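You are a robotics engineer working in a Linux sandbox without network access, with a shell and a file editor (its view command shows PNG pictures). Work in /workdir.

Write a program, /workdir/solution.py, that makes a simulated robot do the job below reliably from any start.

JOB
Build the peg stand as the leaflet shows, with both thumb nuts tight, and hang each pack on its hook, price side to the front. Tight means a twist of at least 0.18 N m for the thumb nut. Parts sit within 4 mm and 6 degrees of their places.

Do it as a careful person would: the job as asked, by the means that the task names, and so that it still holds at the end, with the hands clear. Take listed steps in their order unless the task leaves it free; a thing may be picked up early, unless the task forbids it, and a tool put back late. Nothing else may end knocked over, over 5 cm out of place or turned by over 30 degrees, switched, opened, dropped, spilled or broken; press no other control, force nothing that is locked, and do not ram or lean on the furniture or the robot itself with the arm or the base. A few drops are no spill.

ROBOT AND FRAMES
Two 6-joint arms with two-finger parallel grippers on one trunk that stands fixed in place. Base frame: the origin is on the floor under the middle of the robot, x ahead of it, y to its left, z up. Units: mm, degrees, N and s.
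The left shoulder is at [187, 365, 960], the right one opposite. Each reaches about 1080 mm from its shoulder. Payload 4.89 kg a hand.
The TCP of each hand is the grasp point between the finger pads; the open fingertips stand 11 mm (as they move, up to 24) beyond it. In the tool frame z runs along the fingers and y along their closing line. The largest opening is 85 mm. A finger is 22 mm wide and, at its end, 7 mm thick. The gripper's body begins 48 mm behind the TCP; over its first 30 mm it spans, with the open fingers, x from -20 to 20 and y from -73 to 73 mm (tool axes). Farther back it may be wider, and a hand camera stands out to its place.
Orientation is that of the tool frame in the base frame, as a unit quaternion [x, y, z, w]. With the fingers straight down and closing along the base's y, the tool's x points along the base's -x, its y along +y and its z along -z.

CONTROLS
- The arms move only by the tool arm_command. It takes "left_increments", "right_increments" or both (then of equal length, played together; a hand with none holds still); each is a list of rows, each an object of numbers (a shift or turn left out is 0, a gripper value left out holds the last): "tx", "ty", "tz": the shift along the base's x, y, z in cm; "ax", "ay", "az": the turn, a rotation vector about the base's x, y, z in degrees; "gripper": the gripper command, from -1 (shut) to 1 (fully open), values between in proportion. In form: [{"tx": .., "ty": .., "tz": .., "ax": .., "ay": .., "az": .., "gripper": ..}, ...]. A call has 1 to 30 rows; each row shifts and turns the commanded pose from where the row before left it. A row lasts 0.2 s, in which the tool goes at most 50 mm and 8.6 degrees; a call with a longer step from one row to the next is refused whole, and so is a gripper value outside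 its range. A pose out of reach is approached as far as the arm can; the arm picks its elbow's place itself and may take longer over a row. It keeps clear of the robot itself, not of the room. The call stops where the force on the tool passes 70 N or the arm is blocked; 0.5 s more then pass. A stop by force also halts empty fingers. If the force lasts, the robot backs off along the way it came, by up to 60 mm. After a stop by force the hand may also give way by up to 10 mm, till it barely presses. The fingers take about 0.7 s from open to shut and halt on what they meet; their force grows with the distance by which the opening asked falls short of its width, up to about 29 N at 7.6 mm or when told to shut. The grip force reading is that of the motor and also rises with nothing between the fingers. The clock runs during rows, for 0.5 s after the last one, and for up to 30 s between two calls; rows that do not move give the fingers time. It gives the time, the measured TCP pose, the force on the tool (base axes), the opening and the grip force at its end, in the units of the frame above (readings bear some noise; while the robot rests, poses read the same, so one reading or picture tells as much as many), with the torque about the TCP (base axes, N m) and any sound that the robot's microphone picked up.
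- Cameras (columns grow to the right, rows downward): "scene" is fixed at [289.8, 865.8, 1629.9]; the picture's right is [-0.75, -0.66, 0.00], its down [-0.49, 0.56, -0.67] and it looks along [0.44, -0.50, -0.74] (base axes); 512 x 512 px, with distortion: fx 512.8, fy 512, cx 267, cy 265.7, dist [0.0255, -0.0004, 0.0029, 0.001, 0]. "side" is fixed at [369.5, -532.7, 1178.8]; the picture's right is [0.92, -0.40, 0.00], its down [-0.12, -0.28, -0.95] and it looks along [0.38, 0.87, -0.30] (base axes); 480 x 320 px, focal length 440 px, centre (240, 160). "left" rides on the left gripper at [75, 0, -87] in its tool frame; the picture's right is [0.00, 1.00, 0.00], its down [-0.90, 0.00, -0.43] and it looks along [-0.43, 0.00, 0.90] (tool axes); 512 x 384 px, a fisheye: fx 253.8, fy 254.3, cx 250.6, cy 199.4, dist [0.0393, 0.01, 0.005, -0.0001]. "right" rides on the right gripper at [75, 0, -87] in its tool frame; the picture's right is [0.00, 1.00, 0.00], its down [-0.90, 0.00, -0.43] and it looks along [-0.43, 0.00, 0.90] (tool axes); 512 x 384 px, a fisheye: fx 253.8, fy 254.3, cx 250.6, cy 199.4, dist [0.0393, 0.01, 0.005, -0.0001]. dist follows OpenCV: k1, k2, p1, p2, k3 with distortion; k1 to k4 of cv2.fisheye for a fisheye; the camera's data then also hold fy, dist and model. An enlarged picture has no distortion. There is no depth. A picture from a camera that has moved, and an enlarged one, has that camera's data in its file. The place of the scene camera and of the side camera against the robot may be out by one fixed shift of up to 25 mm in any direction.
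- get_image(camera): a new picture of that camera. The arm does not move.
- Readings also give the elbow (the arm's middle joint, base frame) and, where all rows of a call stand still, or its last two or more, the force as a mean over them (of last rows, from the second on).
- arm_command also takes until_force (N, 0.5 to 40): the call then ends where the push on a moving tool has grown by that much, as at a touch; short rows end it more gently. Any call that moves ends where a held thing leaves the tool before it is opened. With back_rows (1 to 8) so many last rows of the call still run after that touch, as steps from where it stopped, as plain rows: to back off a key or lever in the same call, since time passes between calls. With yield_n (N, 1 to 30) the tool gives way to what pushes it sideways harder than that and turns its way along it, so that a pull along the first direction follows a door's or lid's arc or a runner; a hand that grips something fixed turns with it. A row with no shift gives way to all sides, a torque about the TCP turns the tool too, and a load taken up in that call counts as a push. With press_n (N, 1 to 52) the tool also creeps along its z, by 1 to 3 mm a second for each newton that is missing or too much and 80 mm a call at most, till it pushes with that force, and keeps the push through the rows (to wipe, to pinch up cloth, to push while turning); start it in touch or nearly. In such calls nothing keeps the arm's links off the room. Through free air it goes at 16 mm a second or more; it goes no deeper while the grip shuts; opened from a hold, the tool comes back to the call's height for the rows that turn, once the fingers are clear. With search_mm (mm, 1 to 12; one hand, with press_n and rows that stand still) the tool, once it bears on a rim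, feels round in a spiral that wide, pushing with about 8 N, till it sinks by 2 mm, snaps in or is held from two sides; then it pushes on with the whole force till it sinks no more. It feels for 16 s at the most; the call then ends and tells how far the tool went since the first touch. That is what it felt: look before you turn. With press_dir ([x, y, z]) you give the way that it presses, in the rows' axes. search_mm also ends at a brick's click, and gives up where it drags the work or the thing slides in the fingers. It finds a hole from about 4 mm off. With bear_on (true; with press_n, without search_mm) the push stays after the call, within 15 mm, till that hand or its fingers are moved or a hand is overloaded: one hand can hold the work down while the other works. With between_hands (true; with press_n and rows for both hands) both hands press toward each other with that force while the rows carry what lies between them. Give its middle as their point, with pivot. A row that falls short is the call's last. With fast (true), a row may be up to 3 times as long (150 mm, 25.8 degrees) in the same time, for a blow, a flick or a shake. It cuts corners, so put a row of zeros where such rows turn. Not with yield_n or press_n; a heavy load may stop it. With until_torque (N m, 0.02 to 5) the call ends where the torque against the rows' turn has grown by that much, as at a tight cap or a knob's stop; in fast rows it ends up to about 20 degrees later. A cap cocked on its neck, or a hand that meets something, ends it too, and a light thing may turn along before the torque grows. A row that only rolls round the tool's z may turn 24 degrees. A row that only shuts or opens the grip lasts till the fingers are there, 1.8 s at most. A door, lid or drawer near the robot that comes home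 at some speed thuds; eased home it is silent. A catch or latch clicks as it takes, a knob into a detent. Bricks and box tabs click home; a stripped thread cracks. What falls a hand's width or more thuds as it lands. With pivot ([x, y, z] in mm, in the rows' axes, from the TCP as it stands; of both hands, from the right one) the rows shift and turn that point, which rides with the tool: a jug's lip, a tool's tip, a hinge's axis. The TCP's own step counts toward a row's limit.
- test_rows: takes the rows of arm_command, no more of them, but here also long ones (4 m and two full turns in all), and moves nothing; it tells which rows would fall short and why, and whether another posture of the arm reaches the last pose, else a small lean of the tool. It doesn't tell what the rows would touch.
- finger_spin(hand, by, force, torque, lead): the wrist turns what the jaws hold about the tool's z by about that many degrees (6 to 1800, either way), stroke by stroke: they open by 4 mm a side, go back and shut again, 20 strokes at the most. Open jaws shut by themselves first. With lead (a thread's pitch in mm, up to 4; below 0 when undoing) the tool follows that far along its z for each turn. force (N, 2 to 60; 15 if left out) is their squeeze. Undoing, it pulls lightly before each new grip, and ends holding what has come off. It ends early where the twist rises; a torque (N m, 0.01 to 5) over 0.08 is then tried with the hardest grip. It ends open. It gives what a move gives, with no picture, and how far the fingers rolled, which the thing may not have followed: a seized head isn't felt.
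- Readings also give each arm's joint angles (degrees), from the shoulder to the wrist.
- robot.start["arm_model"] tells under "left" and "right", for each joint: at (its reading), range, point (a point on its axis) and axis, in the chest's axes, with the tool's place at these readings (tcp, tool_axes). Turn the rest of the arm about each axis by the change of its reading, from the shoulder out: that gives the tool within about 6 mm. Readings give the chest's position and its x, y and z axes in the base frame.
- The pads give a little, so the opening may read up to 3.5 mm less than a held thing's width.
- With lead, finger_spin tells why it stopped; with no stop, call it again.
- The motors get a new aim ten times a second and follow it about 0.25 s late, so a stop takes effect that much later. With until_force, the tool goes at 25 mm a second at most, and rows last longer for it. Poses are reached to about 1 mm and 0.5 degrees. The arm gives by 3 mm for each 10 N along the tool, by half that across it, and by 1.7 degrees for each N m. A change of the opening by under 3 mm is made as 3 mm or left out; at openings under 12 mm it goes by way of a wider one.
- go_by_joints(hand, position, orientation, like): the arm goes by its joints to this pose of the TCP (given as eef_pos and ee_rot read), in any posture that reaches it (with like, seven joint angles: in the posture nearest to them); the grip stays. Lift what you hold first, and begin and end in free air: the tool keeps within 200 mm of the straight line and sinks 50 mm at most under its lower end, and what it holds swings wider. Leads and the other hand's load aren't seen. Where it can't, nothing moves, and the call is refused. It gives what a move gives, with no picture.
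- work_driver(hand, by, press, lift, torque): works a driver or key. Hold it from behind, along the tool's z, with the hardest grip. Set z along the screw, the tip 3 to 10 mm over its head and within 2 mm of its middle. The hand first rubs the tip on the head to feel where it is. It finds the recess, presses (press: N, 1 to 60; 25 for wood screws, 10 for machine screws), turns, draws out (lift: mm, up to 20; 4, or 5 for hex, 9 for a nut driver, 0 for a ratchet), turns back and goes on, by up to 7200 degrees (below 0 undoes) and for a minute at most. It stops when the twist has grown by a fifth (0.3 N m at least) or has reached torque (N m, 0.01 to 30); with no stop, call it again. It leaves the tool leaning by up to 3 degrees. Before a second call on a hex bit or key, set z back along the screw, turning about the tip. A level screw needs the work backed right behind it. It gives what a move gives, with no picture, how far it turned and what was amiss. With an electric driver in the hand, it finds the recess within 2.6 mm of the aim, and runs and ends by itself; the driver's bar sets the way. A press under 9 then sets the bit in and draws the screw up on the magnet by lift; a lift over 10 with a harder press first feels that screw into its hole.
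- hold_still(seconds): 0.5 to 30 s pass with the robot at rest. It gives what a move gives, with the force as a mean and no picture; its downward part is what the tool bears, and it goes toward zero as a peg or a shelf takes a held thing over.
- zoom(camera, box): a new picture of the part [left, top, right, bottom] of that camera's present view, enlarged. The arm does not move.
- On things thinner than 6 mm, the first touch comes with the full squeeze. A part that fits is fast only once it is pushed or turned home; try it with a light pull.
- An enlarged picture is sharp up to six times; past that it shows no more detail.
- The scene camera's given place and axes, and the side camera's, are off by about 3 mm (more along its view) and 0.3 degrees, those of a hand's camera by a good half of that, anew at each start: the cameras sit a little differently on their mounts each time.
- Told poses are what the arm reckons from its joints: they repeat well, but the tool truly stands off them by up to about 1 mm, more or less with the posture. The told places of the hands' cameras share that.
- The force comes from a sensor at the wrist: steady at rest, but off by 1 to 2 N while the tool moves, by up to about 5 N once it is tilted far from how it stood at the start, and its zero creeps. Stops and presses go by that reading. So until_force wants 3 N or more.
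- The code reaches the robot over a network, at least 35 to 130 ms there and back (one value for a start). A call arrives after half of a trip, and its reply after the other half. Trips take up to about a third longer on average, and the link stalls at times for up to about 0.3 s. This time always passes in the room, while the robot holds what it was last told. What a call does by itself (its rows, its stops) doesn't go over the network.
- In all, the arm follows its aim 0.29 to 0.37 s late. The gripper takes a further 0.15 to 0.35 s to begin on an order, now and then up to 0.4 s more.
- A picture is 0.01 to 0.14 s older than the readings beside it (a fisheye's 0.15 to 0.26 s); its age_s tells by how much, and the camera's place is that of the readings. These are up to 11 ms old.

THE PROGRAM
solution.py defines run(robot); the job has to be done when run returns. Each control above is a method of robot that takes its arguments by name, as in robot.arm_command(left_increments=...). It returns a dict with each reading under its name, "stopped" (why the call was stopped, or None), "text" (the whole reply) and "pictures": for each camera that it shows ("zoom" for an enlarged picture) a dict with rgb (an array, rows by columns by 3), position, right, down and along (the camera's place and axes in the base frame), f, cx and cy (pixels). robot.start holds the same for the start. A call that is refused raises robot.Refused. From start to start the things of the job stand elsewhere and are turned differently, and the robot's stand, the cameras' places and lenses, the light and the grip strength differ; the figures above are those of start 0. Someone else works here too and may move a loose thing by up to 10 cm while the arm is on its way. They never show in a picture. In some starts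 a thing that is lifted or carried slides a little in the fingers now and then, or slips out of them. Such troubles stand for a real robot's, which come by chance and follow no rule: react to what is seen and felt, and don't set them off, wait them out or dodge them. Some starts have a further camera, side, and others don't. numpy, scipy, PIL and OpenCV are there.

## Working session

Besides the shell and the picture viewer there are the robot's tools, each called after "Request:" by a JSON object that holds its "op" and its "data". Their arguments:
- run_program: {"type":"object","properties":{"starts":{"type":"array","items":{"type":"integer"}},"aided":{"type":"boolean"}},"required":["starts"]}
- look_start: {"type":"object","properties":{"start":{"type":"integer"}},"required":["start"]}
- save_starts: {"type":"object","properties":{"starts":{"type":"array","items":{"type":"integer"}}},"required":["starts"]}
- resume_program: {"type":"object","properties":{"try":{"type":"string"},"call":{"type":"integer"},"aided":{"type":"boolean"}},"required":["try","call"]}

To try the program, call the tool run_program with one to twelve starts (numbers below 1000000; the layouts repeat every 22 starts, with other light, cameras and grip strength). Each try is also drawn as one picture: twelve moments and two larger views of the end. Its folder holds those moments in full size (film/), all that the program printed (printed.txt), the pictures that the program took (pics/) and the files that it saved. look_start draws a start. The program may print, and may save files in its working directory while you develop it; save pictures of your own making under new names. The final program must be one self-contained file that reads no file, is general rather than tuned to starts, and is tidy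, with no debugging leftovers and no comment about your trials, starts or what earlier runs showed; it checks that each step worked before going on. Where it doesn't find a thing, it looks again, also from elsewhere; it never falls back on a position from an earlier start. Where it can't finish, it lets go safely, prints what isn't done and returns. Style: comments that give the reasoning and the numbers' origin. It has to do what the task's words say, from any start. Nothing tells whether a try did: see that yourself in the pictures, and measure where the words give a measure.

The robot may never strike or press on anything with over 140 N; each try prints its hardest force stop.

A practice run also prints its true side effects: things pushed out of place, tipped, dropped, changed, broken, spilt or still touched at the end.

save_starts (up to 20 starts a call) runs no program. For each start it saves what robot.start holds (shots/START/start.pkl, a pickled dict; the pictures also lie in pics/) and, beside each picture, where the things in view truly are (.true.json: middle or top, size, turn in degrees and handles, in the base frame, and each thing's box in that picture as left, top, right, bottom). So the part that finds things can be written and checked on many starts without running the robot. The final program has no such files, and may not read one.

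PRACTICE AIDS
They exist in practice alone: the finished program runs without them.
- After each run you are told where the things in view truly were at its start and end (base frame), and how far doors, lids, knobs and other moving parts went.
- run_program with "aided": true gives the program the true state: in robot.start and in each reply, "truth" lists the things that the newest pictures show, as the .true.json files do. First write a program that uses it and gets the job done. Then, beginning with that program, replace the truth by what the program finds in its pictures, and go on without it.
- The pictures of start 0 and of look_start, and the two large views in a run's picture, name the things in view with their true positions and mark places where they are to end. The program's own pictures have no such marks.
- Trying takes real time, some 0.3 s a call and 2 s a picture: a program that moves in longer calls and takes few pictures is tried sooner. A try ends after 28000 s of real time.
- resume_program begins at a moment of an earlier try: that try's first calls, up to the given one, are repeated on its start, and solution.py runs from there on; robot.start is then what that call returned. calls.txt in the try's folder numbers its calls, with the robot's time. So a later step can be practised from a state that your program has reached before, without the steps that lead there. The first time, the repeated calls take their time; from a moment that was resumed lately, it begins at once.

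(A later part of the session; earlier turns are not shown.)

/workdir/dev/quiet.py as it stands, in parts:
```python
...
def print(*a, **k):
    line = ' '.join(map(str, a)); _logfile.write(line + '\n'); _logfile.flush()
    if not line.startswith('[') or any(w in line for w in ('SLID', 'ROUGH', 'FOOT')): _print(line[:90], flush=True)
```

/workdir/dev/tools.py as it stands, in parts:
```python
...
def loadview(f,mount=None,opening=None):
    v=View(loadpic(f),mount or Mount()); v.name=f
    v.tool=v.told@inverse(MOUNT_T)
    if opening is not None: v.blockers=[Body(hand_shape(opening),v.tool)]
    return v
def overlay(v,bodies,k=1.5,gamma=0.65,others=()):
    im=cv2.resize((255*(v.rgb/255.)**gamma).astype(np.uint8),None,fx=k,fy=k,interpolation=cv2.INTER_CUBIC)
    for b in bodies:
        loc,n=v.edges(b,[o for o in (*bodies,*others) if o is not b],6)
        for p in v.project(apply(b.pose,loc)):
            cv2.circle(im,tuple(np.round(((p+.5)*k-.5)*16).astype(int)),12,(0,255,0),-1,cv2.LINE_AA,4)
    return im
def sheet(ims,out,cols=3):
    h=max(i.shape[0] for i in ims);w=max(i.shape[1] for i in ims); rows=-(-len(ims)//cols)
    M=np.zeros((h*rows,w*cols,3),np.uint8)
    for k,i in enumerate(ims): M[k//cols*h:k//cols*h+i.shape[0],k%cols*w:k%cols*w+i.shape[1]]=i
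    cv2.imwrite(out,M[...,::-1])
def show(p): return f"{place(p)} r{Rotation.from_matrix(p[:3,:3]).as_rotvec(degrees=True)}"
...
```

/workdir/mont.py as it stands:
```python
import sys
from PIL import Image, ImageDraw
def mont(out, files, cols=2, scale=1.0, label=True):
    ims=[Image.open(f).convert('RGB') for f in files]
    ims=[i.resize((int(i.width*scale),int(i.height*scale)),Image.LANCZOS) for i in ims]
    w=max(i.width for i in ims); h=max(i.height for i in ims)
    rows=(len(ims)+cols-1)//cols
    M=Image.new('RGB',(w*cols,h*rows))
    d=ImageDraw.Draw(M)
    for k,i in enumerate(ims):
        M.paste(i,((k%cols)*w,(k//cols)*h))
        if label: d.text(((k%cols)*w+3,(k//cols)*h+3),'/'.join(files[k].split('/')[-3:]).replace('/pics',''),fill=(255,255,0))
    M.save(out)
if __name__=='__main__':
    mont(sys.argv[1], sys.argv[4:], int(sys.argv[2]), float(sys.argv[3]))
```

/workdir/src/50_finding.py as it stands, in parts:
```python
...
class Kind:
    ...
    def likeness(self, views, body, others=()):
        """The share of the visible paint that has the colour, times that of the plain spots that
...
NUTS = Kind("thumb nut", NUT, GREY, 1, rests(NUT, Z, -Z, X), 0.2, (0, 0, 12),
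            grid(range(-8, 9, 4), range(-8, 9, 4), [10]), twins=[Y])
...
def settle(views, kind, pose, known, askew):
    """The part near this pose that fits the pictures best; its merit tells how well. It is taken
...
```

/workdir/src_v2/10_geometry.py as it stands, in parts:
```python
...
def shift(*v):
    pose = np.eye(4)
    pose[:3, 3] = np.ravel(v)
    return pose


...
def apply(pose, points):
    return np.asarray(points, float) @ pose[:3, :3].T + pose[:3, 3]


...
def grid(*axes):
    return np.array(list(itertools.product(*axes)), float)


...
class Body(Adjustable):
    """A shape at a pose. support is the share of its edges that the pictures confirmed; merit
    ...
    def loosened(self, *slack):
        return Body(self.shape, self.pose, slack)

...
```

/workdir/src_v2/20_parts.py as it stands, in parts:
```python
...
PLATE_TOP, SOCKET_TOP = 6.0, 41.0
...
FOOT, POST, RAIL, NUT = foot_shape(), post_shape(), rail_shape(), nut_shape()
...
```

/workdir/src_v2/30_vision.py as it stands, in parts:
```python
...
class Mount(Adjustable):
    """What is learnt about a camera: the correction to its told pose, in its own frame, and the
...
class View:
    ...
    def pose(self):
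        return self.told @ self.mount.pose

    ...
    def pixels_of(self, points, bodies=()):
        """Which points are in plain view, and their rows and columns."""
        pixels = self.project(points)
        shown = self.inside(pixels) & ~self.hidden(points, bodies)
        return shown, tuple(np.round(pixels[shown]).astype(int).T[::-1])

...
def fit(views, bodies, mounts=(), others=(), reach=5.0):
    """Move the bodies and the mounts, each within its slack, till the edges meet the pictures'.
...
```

```bash
cd /workdir && cat src/40_arm*
```

```text
# ----------------------------------------------------------------------------------------------
# The arms.
# ----------------------------------------------------------------------------------------------

DOWN = frame((0, 0, 0), -Z, Y)      # fingers down, closing along y, camera toward the robot
CAMERA = frame((75, 0, -87), (-0.4312, 0, 0.9023), -X)      # in the tool's frame
FULL_OPENING = 85.0
LIMB = 55.0                         # the radius of the forearm and the wrist


class Trouble(Exception):
    """A step did not go as planned."""


class NoWay(Trouble):
    """A move was not begun, since it leads out of reach or into something."""


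class Link:
    """The connection to the robot, with its newest readings."""

    def __init__(self, robot):
        self.robot, self.readings = robot, dict(robot.start)

    def call(self, control, **arguments):
        try:
            reply = getattr(self.robot, control)(**arguments)
        except self.robot.Refused as refusal:
            raise Trouble(f"{control} was refused: {refusal}") from refusal
        self.readings.update(reply)
        return reply


class Chain:
    """The kinematics of one arm, from the robot's own arm model."""

    def __init__(self, model, chest):
        self.used = np.flatnonzero(np.linalg.norm(model["axis"], axis=1))
        self.zero, self.limits, self.points, self.axes = (
            np.array(model[key], float)[self.used] for key in ("at", "range", "point", "axis"))
        self.chest = chest
        self.tool = frame(model["tcp"], model["tool_axes"][2], np.array(model["tool_axes"][1]))
        # Stay 3 degrees off the joints' stops, and keep the elbow bent: near a straight elbow
        # the model's error of up to 6 mm would decide whether a pose is in reach.
        self.limits += (3, -3)
        self.limits[2, 0] = 14

    def forward(self, joints):
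        """The tool's pose, and a point and the direction of each joint's axis."""
        pose, points, axes = self.chest, [], []
        for point, axis, angle in zip(self.points, self.axes, joints - self.zero):
            points.append(apply(pose, point))
            axes.append(pose[:3, :3] @ axis)
            step = turn(axis, angle)
            step[:3, 3] = point - step[:3, :3] @ point
            pose = pose @ step
        return pose @ self.tool, np.array(points), np.array(axes)

    def solve(self, goal, joints):
        """The joint angles nearest to the given ones that reach the goal, or None."""
        for _ in range(25):
            pose, points, axes = self.forward(joints)
            miss = np.r_[place(goal) - place(pose), 300 * np.radians(rotation_between(pose, goal))]
            if np.linalg.norm(miss) < 1:
                return joints
            effect = np.vstack([np.cross(axes, place(pose) - points).T, 300 * axes.T])
            step = np.degrees(np.linalg.solve(effect.T @ effect + 100 * np.eye(6), effect.T @ miss))
            joints = joints + step * min(1, 25 / np.abs(step).max())
        return None

    def allows(self, joints):
        return (joints is not None and (joints >= self.limits[:, 0]).all()
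                and (joints <= self.limits[:, 1]).all())

    def spine(self, joints):
        """Points along the middle of the forearm and the wrist."""
        points = self.forward(joints)[1]
        return np.vstack([np.linspace(points[2], points[3], 9), points[4]])


class Arm:
    def __init__(self, link, side):
        self.link, self.side = link, side
        chest = link.readings["chest axes"]
        self.chain = Chain(link.readings["arm_model"][side],
                           frame(link.readings["chest position"], chest[2], np.array(chest[1])))
        self.mount = Mount()
        self.load = None        # the held Body, with its pose in the tool's frame
        self.grasp = None       # how it was taken
        self.lens = None
        self.other = None
        self.trail = []         # the stops of the last travel
        self.resync()

    # -- readings

    def reading(self, name):
        return np.array(self.link.readings[f"{self.side}_{name}"], float)

    @property
    def pose(self):
        pose = shift(self.reading("eef_pos"))
        pose[:3, :3] = Rotation.from_quat(self.reading("ee_rot")).as_matrix()
        return pose

    @property
    def joints(self):
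        return self.reading("joint angles")[self.chain.used]

    @property
    def opening(self):
        return float(self.reading("width"))

    @property
    def gripping(self):
        """Whether the opening is that of the grasp. The pads give by up to a tenth of it."""
        if self.grasp.rough:
            return 1 < self.opening < self.grasp.opening - 3
        return -max(1, self.grasp.width / 10) < self.opening - self.grasp.width < 2

    @property
    def hand(self):
        return Body(hand_shape(round(self.opening)), self.pose)

    @property
    def held(self):
        return Body(self.load.shape, self.pose @ self.load.pose)

    @property
    def limbs(self):
        """The arm up to the hand, with 25 mm to spare for the other arm. The upper arm runs beside
        the plane of the forearm, and is half again as thick."""
        _, (_, shoulder, elbow, *wrist, _), axes = self.chain.forward(self.joints)
        points = [elbow, *wrist, apply(self.pose, -200 * Z)]
        upper = rod(shoulder, elbow + axes[1] * np.dot(shoulder - elbow, axes[1]), 1.5 * LIMB + 25)
        return Body(Shape([upper, *(rod(*pair, LIMB + 25) for pair in itertools.pairwise(points))],
                          spacing=80), np.eye(4))

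    # -- moving

    def resync(self):
        self.aim, self.samples = self.pose, 1

    def track(self):
        """Rows add to the commanded pose, which the joints follow only to within a dead band of
        about 0.5 mm. The sum of all rows, drawn toward the mean reading, tells it best."""
        self.samples = min(self.samples + 1, 8)
        self.aim = (shift((place(self.pose) - place(self.aim)) / self.samples + place(self.aim))
                    @ turn(rotation_between(self.aim, self.pose) / self.samples)
                    @ shift(-place(self.aim)) @ self.aim)

    def line(self, start, end, step, joints):
        """Poses along a straight move and their joint angles, or None if it is out of reach.

        The roll about the tool's z goes whichever way round the last joint allows.
        """
        lean = np.cross(axis_of(start, 2), axis_of(end, 2))
        lean *= angle_between(axis_of(start, 2), axis_of(end, 2)) / max(np.linalg.norm(lean), 1e-9)
        roll = heading((inverse(turn(lean) @ start) @ end)[:3, 0])
        for roll in (roll, roll - np.copysign(360, roll)):
            # A row may turn by 8.6 degrees; 8 leaves room for the rounding.
            count = int(np.ceil(max(distance(start, end) / step,
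                                    np.hypot(np.linalg.norm(lean), roll) / 8, 1e-3)))
            poses, postures = [], [joints]
            for share in np.arange(1, count + 1) / count:
                poses.append(turn(lean, share) @ start @ turn(Z, share * roll))
                poses[-1][:3, 3] = place(start) + share * (place(end) - place(start))
                postures.append(self.chain.solve(poses[-1], postures[-1]))
                if postures[-1] is None:
                    return None
            if self.chain.allows(postures[-1]):
                return poses, postures[1:]
            if not self.chain.allows(postures[-1] * (1, 1, 1, 1, 1, 0)):
                break
        return None

    def path(self, stops, step, start=None, joints=None):
        poses = [self.aim if start is None else start]
        postures = [self.joints if joints is None else joints]
        for stop in stops:
            line = self.line(poses[-1], stop, step, postures[-1])
            if line is None:
                return None
            poses, postures = poses + line[0], postures + line[1]
        return poses, postures

    def send(self, rows, **options):
        return self.link.call("arm_command", **{f"{self.side}_increments": rows}, **options)

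    def rows(self, stops, step):
        path = self.path(stops, step)
        if path is None:
            raise NoWay("a pose is out of the arm's reach")
        return [dict(zip(("tx", "ty", "tz", "ax", "ay", "az"),
                         map(float, np.r_[(place(b) - place(a)) / 10, rotation_between(a, b)])))
                for a, b in itertools.pairwise(path[0])]

    def move(self, *stops, step=45.0, opening=None):
        """Go through the stops in free air, step mm a row, and let the arm come to rest: it
        follows 0.4 s late, and a picture may be another 0.26 s old."""
        rows = self.rows(stops, step) + [{}] * 3
        if opening is not None:
            rows[0] = dict(rows[0], gripper=self.command_for(opening))
        for first in range(0, len(rows), 30):
            reply = self.send(rows[first:first + 30])
            if reply["stopped"]:
                self.resync()
                raise Trouble(f"a move {reply['stopped']}")
        self.arrive(stops[-1])
        self.track()

    def arrive(self, goal):
        """The robot ends a move early, and says nothing, where the arms would meet."""
        if distance(self.pose, goal) > 5:
            self.resync()
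            raise Trouble("a move fell short")
        self.aim = goal

    def feel(self, *stops, force, step=4.0):
        """Go slowly through the stops till the tool pushes with this force; tell if it did."""
        start, rows = self.aim, self.rows(stops, step)
        for first in range(0, len(rows), 30):
            reply = self.send(rows[first:first + 30], until_force=force)
            if reply["stopped"]:
                break
        if not reply["stopped"]:
            self.arrive(stops[-1])
            return False
        self.resync()
        if "as much as was asked" not in reply["stopped"]:
            raise Trouble(f"a move {reply['stopped']}")
        if len(stops) == 1:     # the commanded pose stays on the line, as far as the tool got
            way = unit(place(stops[0]) - place(start))
            self.aim = shift(way * np.dot(place(self.pose) - place(start), way)) @ start
        return True

    def roll(self, degrees, sink=0.0, **options):
        """Turn the upright tool about the vertical, in rows of the 24 degrees that a pure roll
        may have, while it sinks by some mm. Tells if the turn was completed."""
        count = int(abs(degrees) // 24) + 1
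        reply = self.send([{"az": float(degrees) / count, "tz": -float(sink) / 10 / count}] * count
                          + [{}], **options)
        self.resync()
        return not reply["stopped"]

    def twist(self, torque):
        """Screw on what is between the fingers, with the hardest grip, for a third of a turn at
        the most. Tells if it took this torque. The fingers end open."""
        reply = self.link.call("finger_spin", hand=self.side, by=120, force=60, torque=torque,
                               lead=PITCH)
        self.resync()
        return "rose to the torque" in (reply["stopped"] or "")

    @staticmethod
    def command_for(opening):
        return float(np.clip(2 * opening / FULL_OPENING - 1, -1, 1))

    def grip(self, opening):
        self.send([{"gripper": self.command_for(opening)}])
        return self.opening

    # -- keeping clear

    def gaps(self, poses, postures, obstacles, opening, limit=20.0):
        """For each obstacle the least gap, up to limit, that hand, load and forearm leave."""
        skin = hand_shape(opening).skin
        if self.load is not None:
            skin = np.vstack([skin, apply(self.load.pose, self.load.shape.skin)])
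        points = np.vstack([apply(pose, skin) for pose in poses])
        spine = np.vstack([self.chain.spine(joints) for joints in postures])
        return np.array([min(body.gap(points, limit), body.gap(spine, limit + LIMB) - LIMB)
                         for body in obstacles])

    def room_at(self, poses, obstacles, opening, bend=0.0):
        """The gaps along a move that begins at the first pose; -inf if it is out of reach, or if
        the elbow is bent less than asked."""
        joints = self.chain.solve(poses[0], self.joints)
        if joints is not None:
            joints[-1] = (joints[-1] + 180) % 360 - 180
        path = self.path(poses[1:], 8, poses[0], joints) if self.chain.allows(joints) else None
        if path is None or min(joints[2] for joints in path[1]) < bend:
            return np.array([-np.inf])
        return self.gaps(*path, obstacles, opening)

    def passes(self, stops, obstacles, opening, needed):
        """Whether the move through the stops is in reach and leaves the needed gaps."""
        path = self.path(stops, 12)
        return path is not None and (self.gaps(*path, obstacles, opening) >= needed).all()

    def withdraw(self, stops, obstacles):
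        """Draw the hand out of what it is in by these stops, unless they lead into something."""
        here = self.gaps([self.aim], [self.joints], obstacles, self.opening)
        if self.passes(stops, obstacles, self.opening, np.minimum(here - 1.5, 1)):
            if self.feel(*stops, force=15):
                raise Trouble("the hand is caught")

    def travel(self, goal, obstacles, opening=None):
        """Go to the goal by the shortest route that comes no nearer to anything than its ends
        do: straight, or up, across and down, with the high corners drawn toward the robot or aside
        where the reach or an overhang asks for that. If need be, the hand stays level till it is
        under the corner, and 5 mm of room will do."""
        widest, ends = max(self.opening, opening or 0), (self.aim, goal)
        at_ends = np.minimum(self.gaps([self.aim], [self.joints], obstacles, widest),
                             self.room_at([goal], obstacles, widest)) - 1.5
        if at_ends.min() == -np.inf:
            raise NoWay("a pose is out of the arm's reach")
        top = max(pose[2, 3] for pose in ends)

        @functools.cache
        def corners(end, rise, back, aside, level):
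            """The stops from the height of the crossing down to one of the ends."""
            low = shift(back, aside, 0) @ ends[end]
            return [raised(low, top + rise - low[2, 3]), *[low] * level]

        @functools.cache
        def leg_room(end, *leg):
            return self.room_at([*corners(end, *leg), ends[end]], obstacles, widest)

        def stops(route):
            return [*corners(*route[0])[::-1], *corners(*route[1]), goal] if route else [goal]

        def routes():
            yield []
            for levels in ([False], [False, True]):
                legs = [*itertools.product((0, -50, -110, -190), (0, -80, 80), levels)]
                yield from sorted(
                    ([(0, rise, *up), (1, rise, *down)] for rise in (0, 40, 80, 130, 180, 240)
                     for up in legs for down in legs if (up[2] or down[2]) == levels[-1]),
                    key=lambda route: sum(map(distance, [self.aim] + stops(route), stops(route))))

        for needed in (at_ends, np.minimum(at_ends, 5)):
            for route in routes():
                if (all((leg_room(*leg) >= needed).all() for leg in route)
                        and self.passes(stops(route), obstacles, widest, needed)):
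                    self.trail = [self.aim, *stops(route)]
                    return self.move(*stops(route), opening=opening)
        if not self.trail or distance(self.aim, self.trail[-1]) > 5:
            raise NoWay("there is no clear way for the arm")
        # Out of a tight spot there is still the way by which the hand came in.
        trail, self.trail = self.trail, []
        self.move(*trail[-2::-1])
        return self.travel(goal, obstacles, opening)

    # -- looking

    def view(self, picture):
        return View(picture, self.mount, [self.hand, self.other.hand])

    def look_wide(self):
        self.lens = self.link.call("get_image", camera=self.side)["pictures"][self.side]
        return self.view(self.lens)

    def look(self, point, radius):
        """An enlarged picture of what lies within radius of the point."""
        if self.lens is None:
            self.look_wide()
        wide = View(self.lens, self.mount)
        wide.told = self.pose @ CAMERA
        # Enlarging by more than six times shows no more detail.
        half = np.clip(radius / wide.pixel_size(point), wide.size[0] / 12, wide.size[1] / 2 - 1)
        middle = np.clip(wide.project(point), half, wide.size - half)
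        reply = self.link.call("zoom", camera=self.side,
                               box=[int(v) for v in (*(middle - half), *(middle + half))])
        return self.view(reply["pictures"]["zoom"])
```

```bash
cd /workdir && cat runs/038_start19/pics/009_zoom.json; python3 - <<'E'
import glob
calls=[l.split() for l in open('/workdir/runs/038_start19/calls.txt')]
z=[c for c in calls if c[3]=='zoom']
fs=sorted(glob.glob('/workdir/runs/038_start19/pics/*_zoom.png'))
print(len(z),len(fs))
sel=[f for c,f in zip(z,fs) if int(c[0]) in (224,225,227,228,235,237,266,268)]
print(' '.join(sel))
open('/tmp/sel','w').write(' '.join(sel))
E
python3 mont.py /tmp/m1.png 4 0.9 $(cat /tmp/sel)
```

```text
{"position": [697.0, 420.0, 1196.0], "right": [-0.0007, 1.0, 0.0008], "down": [0.903, 0.0002, 0.4297], "along": [0.4297, 0.001, -0.903], "f": 431.2, "cx": 257.2, "cy": 394.5, "age_s": 0.237}163 163
/workdir/runs/038_start19/pics/260_zoom.png /workdir/runs/038_start19/pics/261_zoom.png /workdir/runs/038_start19/pics/263_zoom.png /workdir/runs/038_start19/pics/264_zoom.png /workdir/runs/038_start19/pics/272_zoom.png /workdir/runs/038_start19/pics/274_zoom.png /workdir/runs/038_start19/pics/305_zoom.png /workdir/runs/038_start19/pics/307_zoom.png
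```

View /tmp/m1.png

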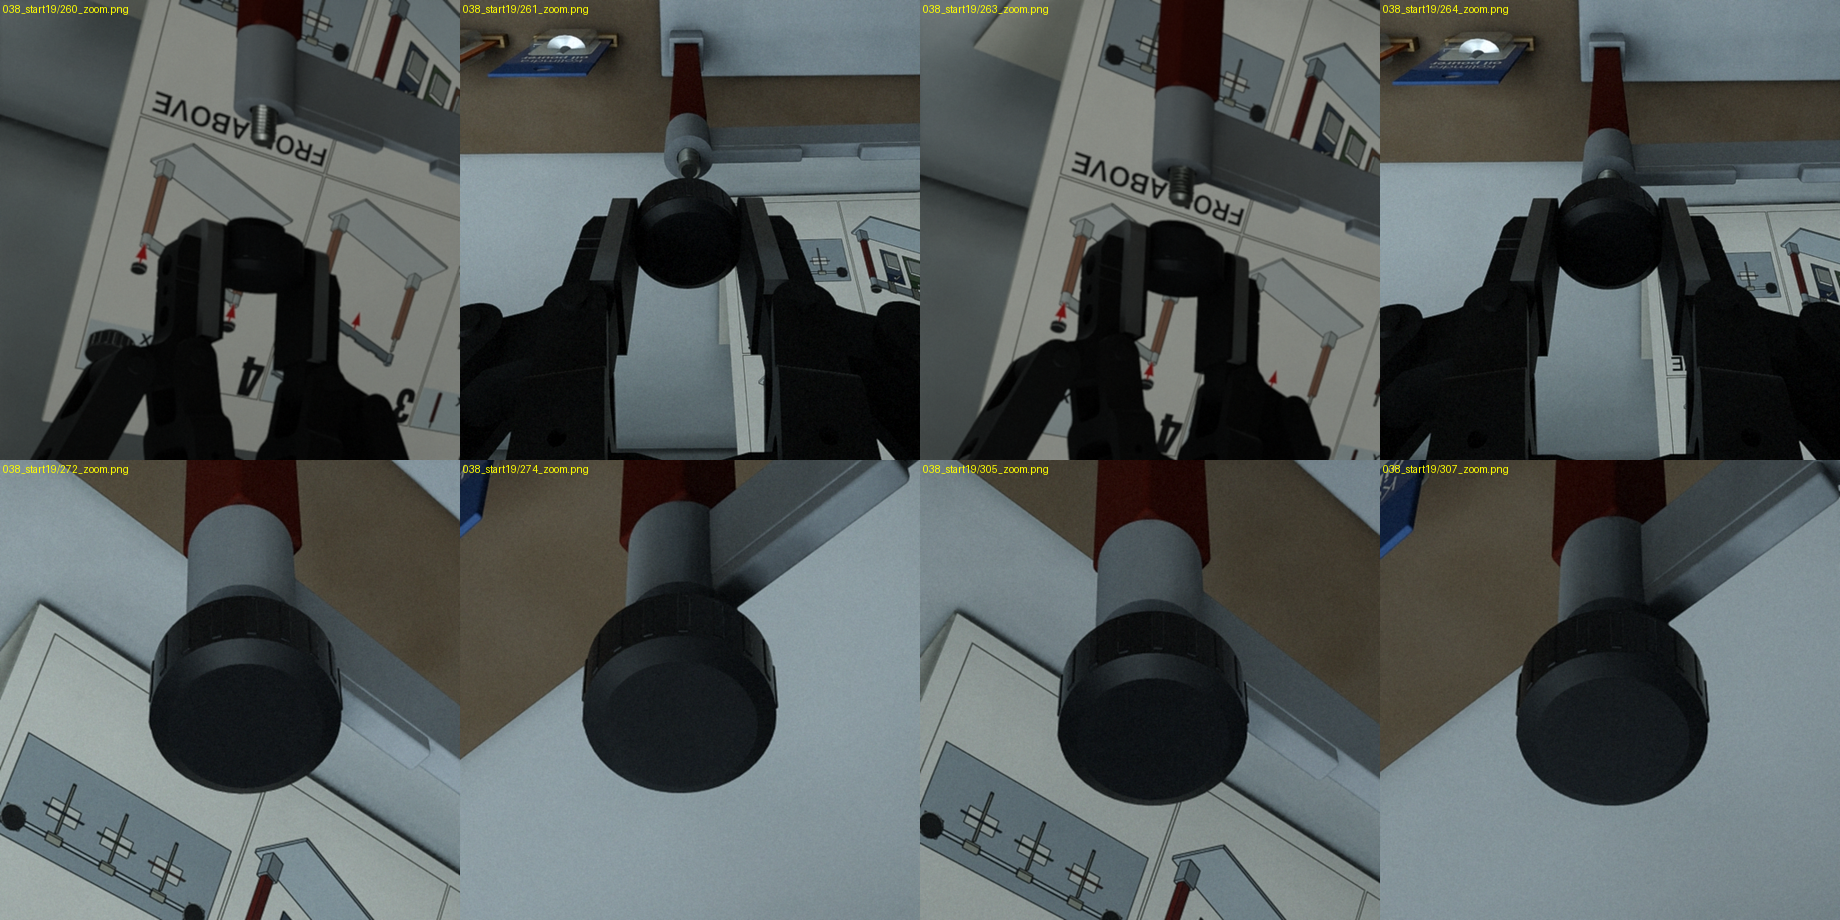

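```bash
cd /workdir && cat > dev/t36.py <<'E'
# offline: calibrate from a final run's pictures, then replay nut checks
exec(open('/workdir/dev/tools.py').read())
def calib_run(d,dy=0):
    fs=sorted(glob.glob(d+'/pics/*_zoom.png')); m=Mount()
    foot=Body(FOOT,shift(860,370+dy,749),(4,4,5,.05,.05,1))
    S=[loadview(f,m,85) for f in fs[:6]]
    fit(S,[foot],[m],reach=10)
    plate = apply(foot.pose, grid(range(-50, 10, 5), range(-100, 101, 10), [PLATE_TOP]))
    grey = np.median(np.vstack([v.rgb[v.pixels_of(plate)[1]] for v in S]), axis=0); m.grey=grey/grey.mean()
    V=[loadview(f,m,85) for f in fs[6:20]]
    foot=foot.loosened(3,3,3,.05,.05,1); fit(V,[foot],[m],reach=22); fit(V,[foot],[m],reach=8)
    return m,foot,fs
if __name__=='__main__':
    d='/workdir/runs/038_start19'
    m,foot,fs=calib_run(d,50); print(show(foot.pose),foot.support,show(m.pose))
    post=Body(POST,foot.pose@shift(0,-130,6)); rail=Body(RAIL,foot.pose@shift(0,0,181))
    def log(*a): print(*a)
    ims=[]
    for pair in (('272','274'),('305','307')):
        V=[loadview(f'{d}/pics/{n}_zoom.png',m,50) for n in pair]
        for dz in (0,-1.5,1.5):
          for dx in (0,1.5):
            b=settle(V,NUTS,foot.pose@shift(dx,-130,213+dz),[foot,post,rail],False)
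            print(pair,dz,dx,show(b.pose),round(b.merit,2),round(b.support,2),NUTS.likeness(V,b,[foot,post,rail]))
        ims+=[overlay(v,[b],k=1,others=[post,rail]) for v in V]
    sheet(ims,'/tmp/m1.png',4)
E
OMP_NUM_THREADS=1 python3 dev/t36.py
```

```text
[859.51 420.87 748.43] r[-0.    0.02  0.08] 0.6203146411314366 [-1.16 -0.15 -0.07] r[-0.34  0.18  0.21]
   settle thumb nut [0.53, 0.45]
('272', '274') 0 0 [859.88 290.94 962.79] r[-0.01  0.02  0.11] 0.53 0.55 0.9803921568627451
   settle thumb nut [0.52, 0.45]
('272', '274') 0 1.5 [859.88 290.92 962.8 ] r[-0.02  0.02 30.25] 0.52 0.54 0.9803921568627451
   settle thumb nut [0.53, 0.45]
('272', '274') -1.5 0 [859.88 290.94 962.79] r[-0.01  0.02  0.11] 0.53 0.55 0.9803921568627451
   settle thumb nut [0.53, 0.45]
('272', '274') -1.5 1.5 [859.88 290.94 962.79] r[-0.01  0.02  0.11] 0.53 0.55 0.9803921568627451
   settle thumb nut [0.53, 0.45]
('272', '274') 1.5 0 [859.88 290.93 962.8 ] r[-0.01  0.02  0.11] 0.53 0.55 0.9803921568627451
   settle thumb nut [0.53, 0.45]
('272', '274') 1.5 1.5 [859.88 290.94 962.79] r[-0.01  0.02  0.11] 0.53 0.55 0.9803921568627451
   settle thumb nut [0.52, 0.45]
('305', '307') 0 0 [859.91 290.8  963.1 ] r[-0.01  0.03  0.02] 0.52 0.53 0.9803921568627451
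   settle thumb nut [0.52, 0.45]
('305', '307') 0 1.5 [859.91 290.81 963.11] r[-0.01  0.03  0.02] 0.52 0.53 0.9803921568627451
   settle thumb nut [0.52, 0.45]
('305', '307') -1.5 0 [859.91 290.81 963.11] r[-0.01  0.03  0.02] 0.52 0.53 0.9803921568627451
   settle thumb nut [0.52, 0.45]
('305', '307') -1.5 1.5 [859.91 290.81 963.11] r[-0.01  0.03  0.02] 0.52 0.53 0.9803921568627451
   settle thumb nut [0.52, 0.45]
('305', '307') 1.5 0 [859.91 290.81 963.11] r[-0.01  0.03  0.03] 0.52 0.53 0.9803921568627451
   settle thumb nut [0.52, 0.45]
('305', '307') 1.5 1.5 [859.91 290.81 963.1 ] r[-0.01  0.03  0.02] 0.52 0.53 0.9803921568627451
```

View /tmp/m1.png

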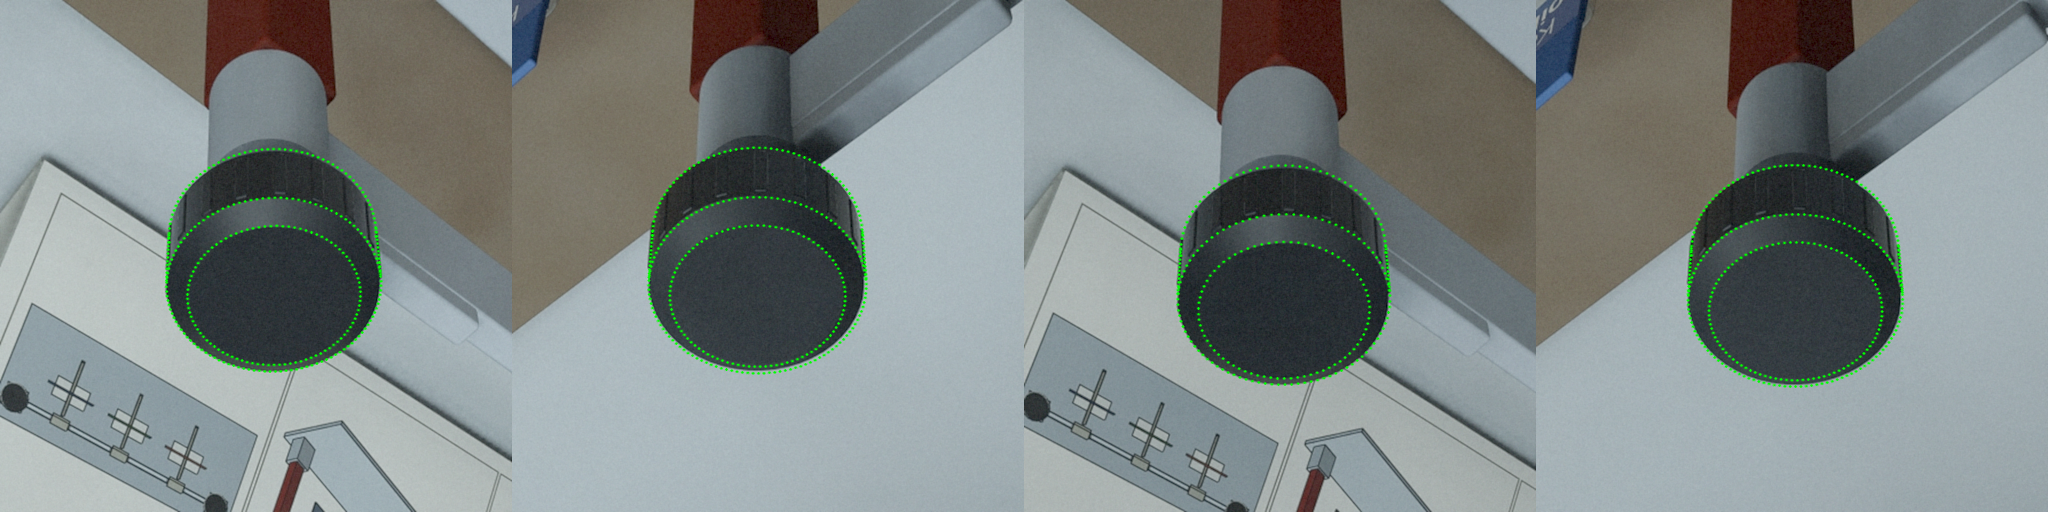

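```bash
cd /workdir && ls runs/032_start54 | head -8; grep -v "settle\|stroke\|checkpoint\|helper\|stock" runs/032_start54/log.txt | cut -c1-220 | head -150
```

```text
calls.txt
film
film.png
log.txt
o0022_survey.jpg
o0022_survey.pkl
o0055_inspect.jpg
o0055_inspect.pkl
[22 30s] foot [859.5 366.4 747.7]r[-0.  0.  0.] 0.76 board [794.5 366.4 872.7] [155. 430. 125.]
[48 104s] calibrated 13 [859.5 369.3 748.9]r[ 0.  0. -0.] 0.65 [ 2.2 -1.2 -2.5]r[-0.3 -0.   0. ]
[51 107s] order [(('orange', 'green', 'blue'), 0.49), (('green', 'blue', 'orange'), 0.02)]
[55 114s] examined post [709.2 609.3 854.4] m0.70 s0.75 t0/0 err[-0.8 -0.7  1.1]
[55 114s] plan  0 0.08 0 [859.6 499.3 754.9]r[ 0.  0. -0.] 
[57 117s] hover 0.68 [709.2 609.3 854.4] m0.00 s0.73 t0/0 err[-0.8 -0.7  1. ]
[60 124s] gripped 16.10 [709.2 609.4 918. ]r[  -0.4 -180.     0.2]
[61 127s] STOP stopped in row 13 (left hand): the held thing left the tool; the commanded pose is now the measured one
left post: a move stopped in row 13 (left hand): the held thing left the tool; the commanded pose is now the measured one
[62 128s] recover [708.8 609.  964.9]r[  0.4 179.9  -0.4] 8.10 False [([710, 700, 854], -90.0, 0), ([710, 610, 860], -86.0, 0)]
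[85 190s] examined post [709.5 608.9 854.1] m0.71 s0.75 t0/0 err[-0.5 -1.1  0.8]
[85 190s] plan  1 1.12 0 [859.6 499.3 754.9]r[ 0.  0. -0.] 
[87 210s] hover 0.74 [709.5 608.9 854.2] m0.00 s0.75 t0/0 err[-0.5 -1.1  0.8]
[90 217s] gripped 16.10 [709.5 609.1 917.8]r[   7.1 -179.9    0.3]
[97 226s] in hand  [ 0.4 -0.2 -0.3] 0.60 [ 0.4 -0.2 -0.3] 0.60 [859.9 501.1 923.8] m0.00 s0.60 t0/0 err[-1.1 -0.9  0.4]
[100 230s] in hand  [ 0.3  0.  -0. ] 0.58 [ 0.3 -0.2 -0. ] 0.59 [860.  500.6 904.4] m0.00 s0.58 t0/1 err[-1.  -1.4  1.1]
[102 237s] peck [0. 0.] 0.69 [ 0.3 -0.9  0.8]
[109 251s] check left post True [   0.1   -0.     0.2    0.1   -0.1 -180. ] [859.6 499.4 860. ] m0.76 s0.85 t0/0 err[-0.4 -0.6  0.6]
[113 259s] examined post [709.5 699.3 854.2] m0.70 s0.75 t0/0 err[-0.5 -0.7  0.9]
[113 259s] plan  0 0.12 0 [859.4 239.3 754.9]r[ 0.  0. -0.] 
[115 278s] hover 0.68 [709.5 699.2 854.2] m0.00 s0.73 t0/0 err[-0.5 -0.8  0.8]
[118 285s] gripped 16.10 [709.6 699.3 917.8]r[  -0.4 -179.9    0.1]
[124 296s] in hand  [ 0.3 -0.3 -0.2] 0.60 [ 0.7 -0.6 -0.4] 0.60 [858.7 239.1 925.9] m0.00 s0.60 t0/0 err[-0.3 -0.9  0.5]
[127 299s] in hand  [ 0.2 -0.4  0. ] 0.58 [ 0.  -0.4  0.1] 0.58 [858.5 239.1 905.5] m0.00 s0.58 t0/0 err[-0.5 -0.9  1.1]
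[129 307s] peck [0. 0.] 1.16 [ 0.7 -0.1  0.3]
[136 322s] check right post True [-0.1 -0.3  0.5 -0.1 -0.1 -0.2] [859.3 239.2 860.3] m0.71 s0.80 t0/0 err[-0.8 -0.8  0.9]
[140 330s] examined rail [654.9 518.4 762.3] m0.80 s0.81 t0/0 err[-1.1 -0.6  1.3]
[140 330s] plan  0 42.70 0 [859.3 369.4 929.9]r[ 0.   0.  -0.1] 
[142 335s] hover 0.76 [655.4 518.3 761.5] m0.00 s0.80 t0/0 err[-0.6 -0.7  0.5]
[145 342s] gripped 6.00 [655.3 518.2 778.4]r[-116.6  136.8    0.1]
[151 353s] in hand  [-0.3 -0.1  0.3] 0.62 [-0.1 -0.2  0.3] 0.62 [ 859.8  370.1 1008.2] m0.00 s0.62 t0/0 err[-0.2  0.1  0.2]
[154 357s] in hand  [-0.  -0.1 -0. ] 0.65 [-0.  -0.1 -0. ] 0.65 [860.1 370.3 988.3] m0.00 s0.65 t0/0 err[-0.9  0.3  0.3]
[156 364s] peck [0. 0.] 0.48 [ 0.4  0.2 -1.9]
[163 379s] check rail True [   0.1    0.3    1.4    0.1   -0.  -180. ] [859.4 369.7 943.8] m0.64 s0.66 t0/0 err[-0.6 -0.3  1.8]
[167 387s] examined thumb nut [714.4 129.9 757.6] m0.58 s0.59 t0/0 err[-0.6 -0.1  0.6]
[167 387s] plan  0 0.10 0 [859.5 499.5 961.9]r[ 0.  0. -0.] 
[169 391s] hover 0.55 [714.2 129.9 757.6] m0.00 s0.58 t0/0 err[-0.8 -0.1  0.6]
[172 398s] gripped 29.90 [714.2 129.9 777.3]r[  0.8 180.   -0.2]
[178 410s] in hand  [ 0.1 -0.8  0.1] 0.44 [ 0.3 -0.9  0. ] 0.44 [ 859.   498.6 1003.5] m0.00 s0.44 t0/0 err[-1.  -0.4  1.5]
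[178 410s] stud [-0.2  0.   0.7] 0.71
[181 413s] in hand  [ 0.3  0.  -0.1] 0.45 [ 0.1  0.3 -0. ] 0.45 [858.8 498.6 983.8] m0.00 s0.45 t0/0 err[-1.2 -0.4  1.8]
[183 418s] peck [0. 0.] 1.99 [0.3 0.  0.1]
[190 432s] check left thumb nut True [ 0.4 -0.1  1.1 -0.  -0.3  0.1] [859.7 499.4 971. ] m0.60 s0.62 t0/0 err[-0.3 -0.6  1. ]
[219 507s] STOP stopped in row 9 (left hand): the torque grew by the amount asked; the commanded pose is now the measured one
[221 524s] STOP the twist at the wrist rose to the torque asked for
[221 524s] twisted -50.40 45.20
[222 538s] STOP the twist at the wrist rose to the torque asked for
[227 547s] check left post False [  0.   -0.2  11.2  -0.1   0.2 178.1] [859.5 499.3 870.9] m0.66 s0.83 t0/0 err[-0.5 -0.7 11.6]
[231 556s] check left thumb nut True [ 0.  -0.  -6.4  0.  -0.   0. ] [859.5 499.5 963.5] m0.56 s0.65 t0/0 err[-0.5 -0.5  0.5]
[235 565s] check right post True [-0.4 -0.1  1.4 -0.1  0.9 -0.4] [860.7 239.4 861.1] m0.65 s0.80 t1/1 err[-1.2 -0.6  0.7]
[239 573s] check rail True [  -0.    -0.4    1.3    0.2   -0.  -180. ] [860.9 369.2 943.7] m0.61 s0.66 t0/0 err[-1.1 -0.8  0.7]
[243 581s] examined thumb nut [695.5  40.  757.4] m0.59 s0.60 t0/0 err[-0.5 -0.   0.4]
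[243 581s] plan  0 0.05 0 [862.5 239.6 961.9]r[ 0.  0. -0.] 
[245 584s] hover 0.50 [695.4  40.  757.5] m0.00 s0.57 t0/0 err[-0.6  0.   0.5]
[248 591s] gripped 29.60 [695.4  40.  777.2]r[  0.5 179.9   0.2]
[254 602s] in hand  [ 0.2 -1.1 -0.3] 0.43 [ 0.2 -1.1 -0.3] 0.43 [ 861.7  238.9 1004. ] m0.00 s0.43 t0/1 err[-0.3 -0.1  1. ]
[254 602s] stud [-0.9 -0.2  0.2] 0.71
[257 606s] in hand  [ 0.1  0.2 -0. ] 0.44 [-0.1  0.4 -0.2] 0.45 [861.8 238.7 983.2] m0.00 s0.44 t0/1 err[-0.2 -0.3  1.2]
[259 611s] peck [0. 0.] 1.87 [ 0.5 -0.1  0.5]
[266 625s] check right thumb nut True [-2.4  0.6  1.4  0.3  0.2  0.3] [859.2 239.9 971.3] m0.61 s0.62 t0/0 err[-0.8 -0.1  1.3]
[295 698s] STOP stopped in row 10 (left hand): the torque grew by the amount asked; the commanded pose is now the measured one
[297 714s] STOP the twist at the wrist rose to the torque asked for
[297 714s] twisted -30.10 43.90
[298 728s] STOP the twist at the wrist rose to the torque asked for
[303 737s] check right post True [-0.2  0.4  0.9 -0.1 -0.1 -2.4] [859.  239.8 860.7] m0.63 s0.81 t0/0 err[-1.  -0.2  1.3]
[307 744s] check right thumb nut True [ 0.5 -0.4 -6.4  0.  -0.   0. ] [859.4 239.5 963.5] m0.58 s0.63 t0/0 err[-0.6 -0.5  0.5]
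[311 752s] check rail True [   0.5   -0.9    0.3    0.3   -0.  -179.9] [859.7 368.9 942.7] m0.60 s0.68 t0/0 err[-0.3 -1.1  0.7]
[315 761s] examined hook [860.7 594.4 782.1] m0.58 s0.59 t0/1 err[-0.3 -0.6  1.1]
[315 761s] plan  0 45.01 0 [859.7 443.9 950.9]r[ 0.  0. -0.] 
[317 764s] hover 0.52 [860.8 594.4 782.1] m0.00 s0.57 t0/1 err[-0.2 -0.6  1.1]
[320 771s] gripped 2.30 [889.9 594.4 818.5]r[127.1 127.1   0.3]
[326 782s] in hand  [ 0.6 -0.7  0.2] 0.67 [ 0.6 -0.7  0.2] 0.67 [ 825.2  444.4 1004.1] m0.00 s0.67 t0/0 err[-0.8 -0.6  1.1]
[329 785s] in hand  [-0.1  0.2 -0.5] 0.67 [-0.2  0.4 -0.5] 0.67 [825.2 443.7 983.4] m0.00 s0.67 t0/0 err[-0.8 -0.3  0.4]
[331 792s] peck [0. 0.] 1.31 [0.3 0.2 1. ]
[338 811s] check left hook True [-0.2 -0.2  1.1 -0.4 -0.6 -0. ] [825.8 443.7 943.8] m0.63 s0.71 t1/2 err[-1.2 -0.3  0.8]
[342 820s] examined hook [860.5 669.6 782.9] m0.47 s0.49 t1/1 err[-0.5 -0.4  1.9]
[342 820s] plan  0 44.98 0 [859.7 368.9 950.9]r[ 0.  0. -0.] 
[344 824s] hover 0.48 [860.7 669.6 782.8] m0.00 s0.48 t1/1 err[-0.3 -0.4  1.8]
[347 830s] gripped 2.30 [890.  668.9 819. ]r[-126.6 -126.8   -1. ]
[349 836s] STOP stopped in row 5 (left hand): the held thing left the tool; the commanded pose is now the measured one
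[349 836s] SOUND heard: thud
middle hook: a move stopped in row 5 (left hand): the held thing left the tool; the commanded pose is now the measured one
[350 837s] recover [ 843.1  595.  1028.4]r[-126.8 -126.8   -0.7] 0.00 True [([861, 745, 781], -90.0, 1), ([823, 635, 764], -90.0, 8), ([827, 444, 943], -90.0, 2)]
[373 897s] check rail True [   0.7   -1.1    0.6    0.4   -0.  -179.9] [859.9 368.7 943. ] m0.56 s0.66 t0/0 err[-0.1 -1.3  1. ]
[377 907s] examined hook [822.1 634.5 765.4] m0.50 s0.53 t6/8 err[-0.9 -0.5  1.4]
[377 907s] plan  1 44.97 0 [859.9 368.7 950.9]r[ 0.  0. -0.] 
[379 932s] hover 0.39 [821.7 634.5 765.6] m0.00 s0.47 t6/8 err[-1.3 -0.5  1.6]
[382 939s] gripped 2.30 [846.9 634.3 804.8]r[-123.8  124.1   -6.6]
[388 951s] in hand  [-0.7  0.4 -0.5] 0.50 [-0.7  0.4 -0.5] 0.50 [ 825.   370.3 1005.4] m0.00 s0.50 t1/1 err[-0.   1.3  1.4]
[391 954s] in hand  [-0.2  0.  -0. ] 0.53 [-0.3  0.2 -0.1] 0.53 [825.  370.1 984.6] m0.00 s0.53 t0/1 err[0.  1.1 0.6]
[393 961s] peck [0. 0.] 1.22 [1.5 0.4 1.4]
[400 976s] check middle hook True [-0.2 -0.4  1.  -0.  -0.6 -0. ] [826.  368.3 943.8] m0.64 s0.73 t1/2 err[ 0.  -0.7  0.8]
[404 985s] examined hook [861.1 744.3 782.1] m0.49 s0.54 t0/1 err[ 0.1 -0.7  1.1]
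[404 985s] plan  0 45.00 0 [859.9 293.7 950.9]r[ 0.  0. -0.] 
[406 1002s] hover 0.48 [861.  744.3 782.1] m0.00 s0.52 t0/1 err[-0.  -0.7  1.1]
[409 1008s] gripped 2.30 [890.  744.2 818.6]r[127.  127.3   0.7]
[415 1020s] in hand  [ 0.2 -1.2 -0.2] 0.54 [ 2.7 -1.9 -7.6] 0.46 [ 825.5  293.6 1005.5] m0.00 s0.54 t0/0 err[-0.5 -0.4  1.5]
[418 1023s] in hand  [ 0.1  0.3 -0.4] 0.53 [ 0.1  0.7 -0.2] 0.54 [826.3 293.3 984.3] m0.00 s0.53 t1/0 err[-0.7 -0.7  1.3]
[420 1029s] peck [0. 0.] 1.92 [1.3 0.1 1.1]
[427 1045s] check right hook True [-0.1  0.3  0.9 -0.2 -0.7 -0. ] [826.1 294.  943.6] m0.64 s0.73 t1/2 err[-0.9 -0.   0.6]
[431 1053s] check left hook True [-0.4 -0.1  1.1 -0.4 -0.6  0.1] [825.9 443.5 943.8] m0.64 s0.74 t1/2 err[-1.1 -0.5  0.8]
[435 1062s] examined orange pack [855.1  67.5 805.6] m0.66 s0.69 t1/0 err[ 0.1 -0.5  0.6]
[435 1062s] plan  1 44.96 0 [825.8 443.4 929.7]r[ 0.  0. -0.] 
[437 1068s] hover 0.69 [854.8  67.6 805.8] m0.00 s0.68 t1/0 err[-0.2 -0.4  0.8]
[440 1074s] gripped 2.10 [854.2  87.2 870.1]r[-126.9  127.2   -0.8]
[446 1087s] in hand  [-0.3  0.6 -0.1] 0.72 [-0.8  0.9  0.3] 0.71 [756.8 443.6 894.3] m0.00 s0.72 t0/0 err[-0.2 -0.4  0.3]
[449 1090s] in hand  [-0.3  0.   0.1] 0.74 [-0.5  0.2  0.2] 0.74 [770.8 443.  895.2] m0.00 s0.74 t0/0 err[-0.2  0.   0.2]
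[453 1098s] in hand  [-0.2  0.   0.1] 0.75 [ 0.1 -0.1 -0.1] 0.75 [825.2 443.2 889.5] m0.00 s0.75 t0/0 err[-0.8  0.2  0.5]
[461 1115s] check orange pack True [-0.8 -0.9  0.7  0.8 -0.   0.5] [825.1 443.1 886.4] m0.64 s0.72 t1/1 err[-0.9 -0.9  0.4]
[465 1124s] examined green pack [855.2 -19.5 805.6] m0.60 s0.64 t1/0 err[ 0.2 -0.5  0.6]
[465 1124s] plan  3 65.15 0 [826.  368.3 929.7]r[ 0.  0. -0.] 
[467 1130s] hover 0.73 [855.2 -19.6 805.8] m0.00 s0.67 t1/0 err[ 0.2 -0.6  0.8]
[470 1136s] gripped 2.10 [854.2   4.8 871.6]r[ 121.9 -122.7   12. ]
[476 1148s] in hand  [ 0.2  0.2 -0.5] 0.70 [ 0.9  0.1 -0.9] 0.70 [759.9 368.5 894. ] m0.00 s0.70 t0/0 err[-0.1 -0.5 -0. ]
[479 1151s] in hand  [-0.2 -0.2  0. ] 0.74 [-0.4 -0.1  0.2] 0.74 [772.4 368.7 894.4] m0.00 s0.74 t0/0 err[-0.6 -0.3  0.4]
[483 1159s] in hand  [ 0.1  0.3 -0. ] 0.72 [ 0.5  0.2 -0.3] 0.73 [826.5 368.8 888.3] m0.00 s0.72 t0/0 err[-0.5 -0.2  0.3]
[491 1176s] check green pack True [ 0.6  0.6  0.9 -0.8 -0.1 -0.2] [826.6 368.3 886.5] m0.63 s0.67 t1/1 err[-0.4 -0.7  0.5]
[495 1185s] examined blue pack [856.  155.1 804.4] m0.53 s0.55 t0/0 err[ 1.   0.1 -0.6]
[495 1185s] plan  88 164.95 0 [826.  293.9 929.5]r[ 0.  0. -0.] 
[497 1188s] hover 0.56 [854.9 154.6 804.7] m0.00 s0.51 t2/0 err[-0.1 -0.4 -0.3]
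[500 1196s] gripped 40.00 [828.2 154.  812. ]r[ -1.7 131.7   0.3]
[502 1202s] STOP stopped in row 4 (left hand): the held thing left the tool; the commanded pose is now the measured one
blue pack: a move stopped in row 4 (left hand): the held thing left the tool; the commanded pose is now the measured one
[503 1204s] recover [736.2 256.3 902. ]r[ -1.3 131.2   0.1] 0.00 True [([826, 444, 886], -90.0, 1), ([827, 369, 886], -90.0, 1), ([745, 167, 760], -89.0, 90)]
[526 1262s] check right hook True [-0.5  0.1  1.2 -0.  -0.7 -0.2] [825.7 293.9 943.9] m0.63 s0.72 t1/2 err[-0.3 -0.1  0.9]
[530 1270s] examined blue pack [744.3 166.6 760.9] m0.79 s0.81 t91/90 err[-0.7 -0.4  0.9]
[530 1270s] plan stopover 5 372.28 0 [652.4 329.4 759.5]r[ -0.  -90.7  -0. ] ROUGH
[532 1303s] hover 0.81 [744.  166.6 761.1] m0.00 s0.81 t91/90 err[-1.  -0.4  1.1]
[535 1309s] STOP stopped in row 1 (left hand): the held thing left the tool; the commanded pose is now the measured one
[535 1309s] gripped 0.00 [755.9 166.2 789.1]r[ 16.9 174.9   4.4]
blue pack: the fingers did not close on the blue pack
[536 1311s] recover [755.8 164.6 795.9]r[ 17.1 174.9   4.2] 0.00 False [([826, 444, 886], -90.0, 1), ([827, 369, 886], -90.0, 1), ([748, 182, 760], -96.0, 90)]
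[560 1373s] check right hook True [-0.3  0.2  1.2 -0.  -0.7 -0.1] [825.9 293.9 943.9] m0.64 s0.74 t1/2 err[-0.1 -0.1  0.9]
[564 1381s] examined blue pack [747.1 181.5 760.8] m0.77 s0.79 t91/90 err[-0.9  0.5  0.8]
[564 1381s] plan stopover 9 375.66 0 [652.4 329.4 759.7]r[ -0.3 -90.5   0.3] ROUGH
[566 1414s] hover 0.76 [746.9 181.3 760.9] m0.00 s0.78 t91/90 err[-1.1  0.3  0.9]
[569 1421s] gripped 40.30 [758.2 180.1 788.7]r[-12.2 174.4  -0.4]
[578 1443s] examined blue pack [696.6 309.2 761.2] m0.67 s0.69 t91/90 err[-1.4 -0.8  1.2]
[582 1476s] examined blue pack [696.4 309.4 760.8] m0.76 s0.78 t91/90 err[-1.6 -0.6  0.8]
[582 1476s] plan stopover 11 361.92 0 [652.4 329.4 759.9]r[  0.6 -90.5  -0.7] ROUGH
[584 1509s] hover 0.78 [696.3 309.4 760.9] m0.00 s0.78 t91/90 err[-1.7 -0.6  0.9]
[587 1516s] gripped 40.00 [707.4 312.4 789.3]r[-12.2 174.4  -0.7]
[596 1536s] examined blue pack [696.2 331.1 761. ] m0.77 s0.79 t90/90 err[-0.8  0.1  1. ]
[596 1536s] plan stopover 6 375.26 0 [652.4 329.4 759.7]r[ -0.2 -90.5   0.1] ROUGH
[598 1569s] hover 0.83 [696.2 331.1 761.1] m0.00 s0.80 t91/90 err[-0.8  0.1  1.1]
[601 1576s] STOP stopped in row 1 (left hand): the held thing left the tool; the commanded pose is now the measured one
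[601 1576s] gripped 0.00 [708.  330.9 788.8]r[-12.3 175.2  -4.3]
blue pack: the fingers did not close on the blue pack
[602 1578s] recover [709.1 331.5 795.7]r[-12.1 175.4  -4.7] 0.00 False [([826, 444, 886], -90.0, 1), ([827, 369, 886], -90.0, 1), ([699, 314, 760], -89.0, 90)]
[626 1641s] check right hook True [-0.3  0.2  1.  -0.1 -0.8 -0.1] [825.8 293.9 943.6] m0.64 s0.73 t1/2 err[-0.2 -0.1  0.6]
```

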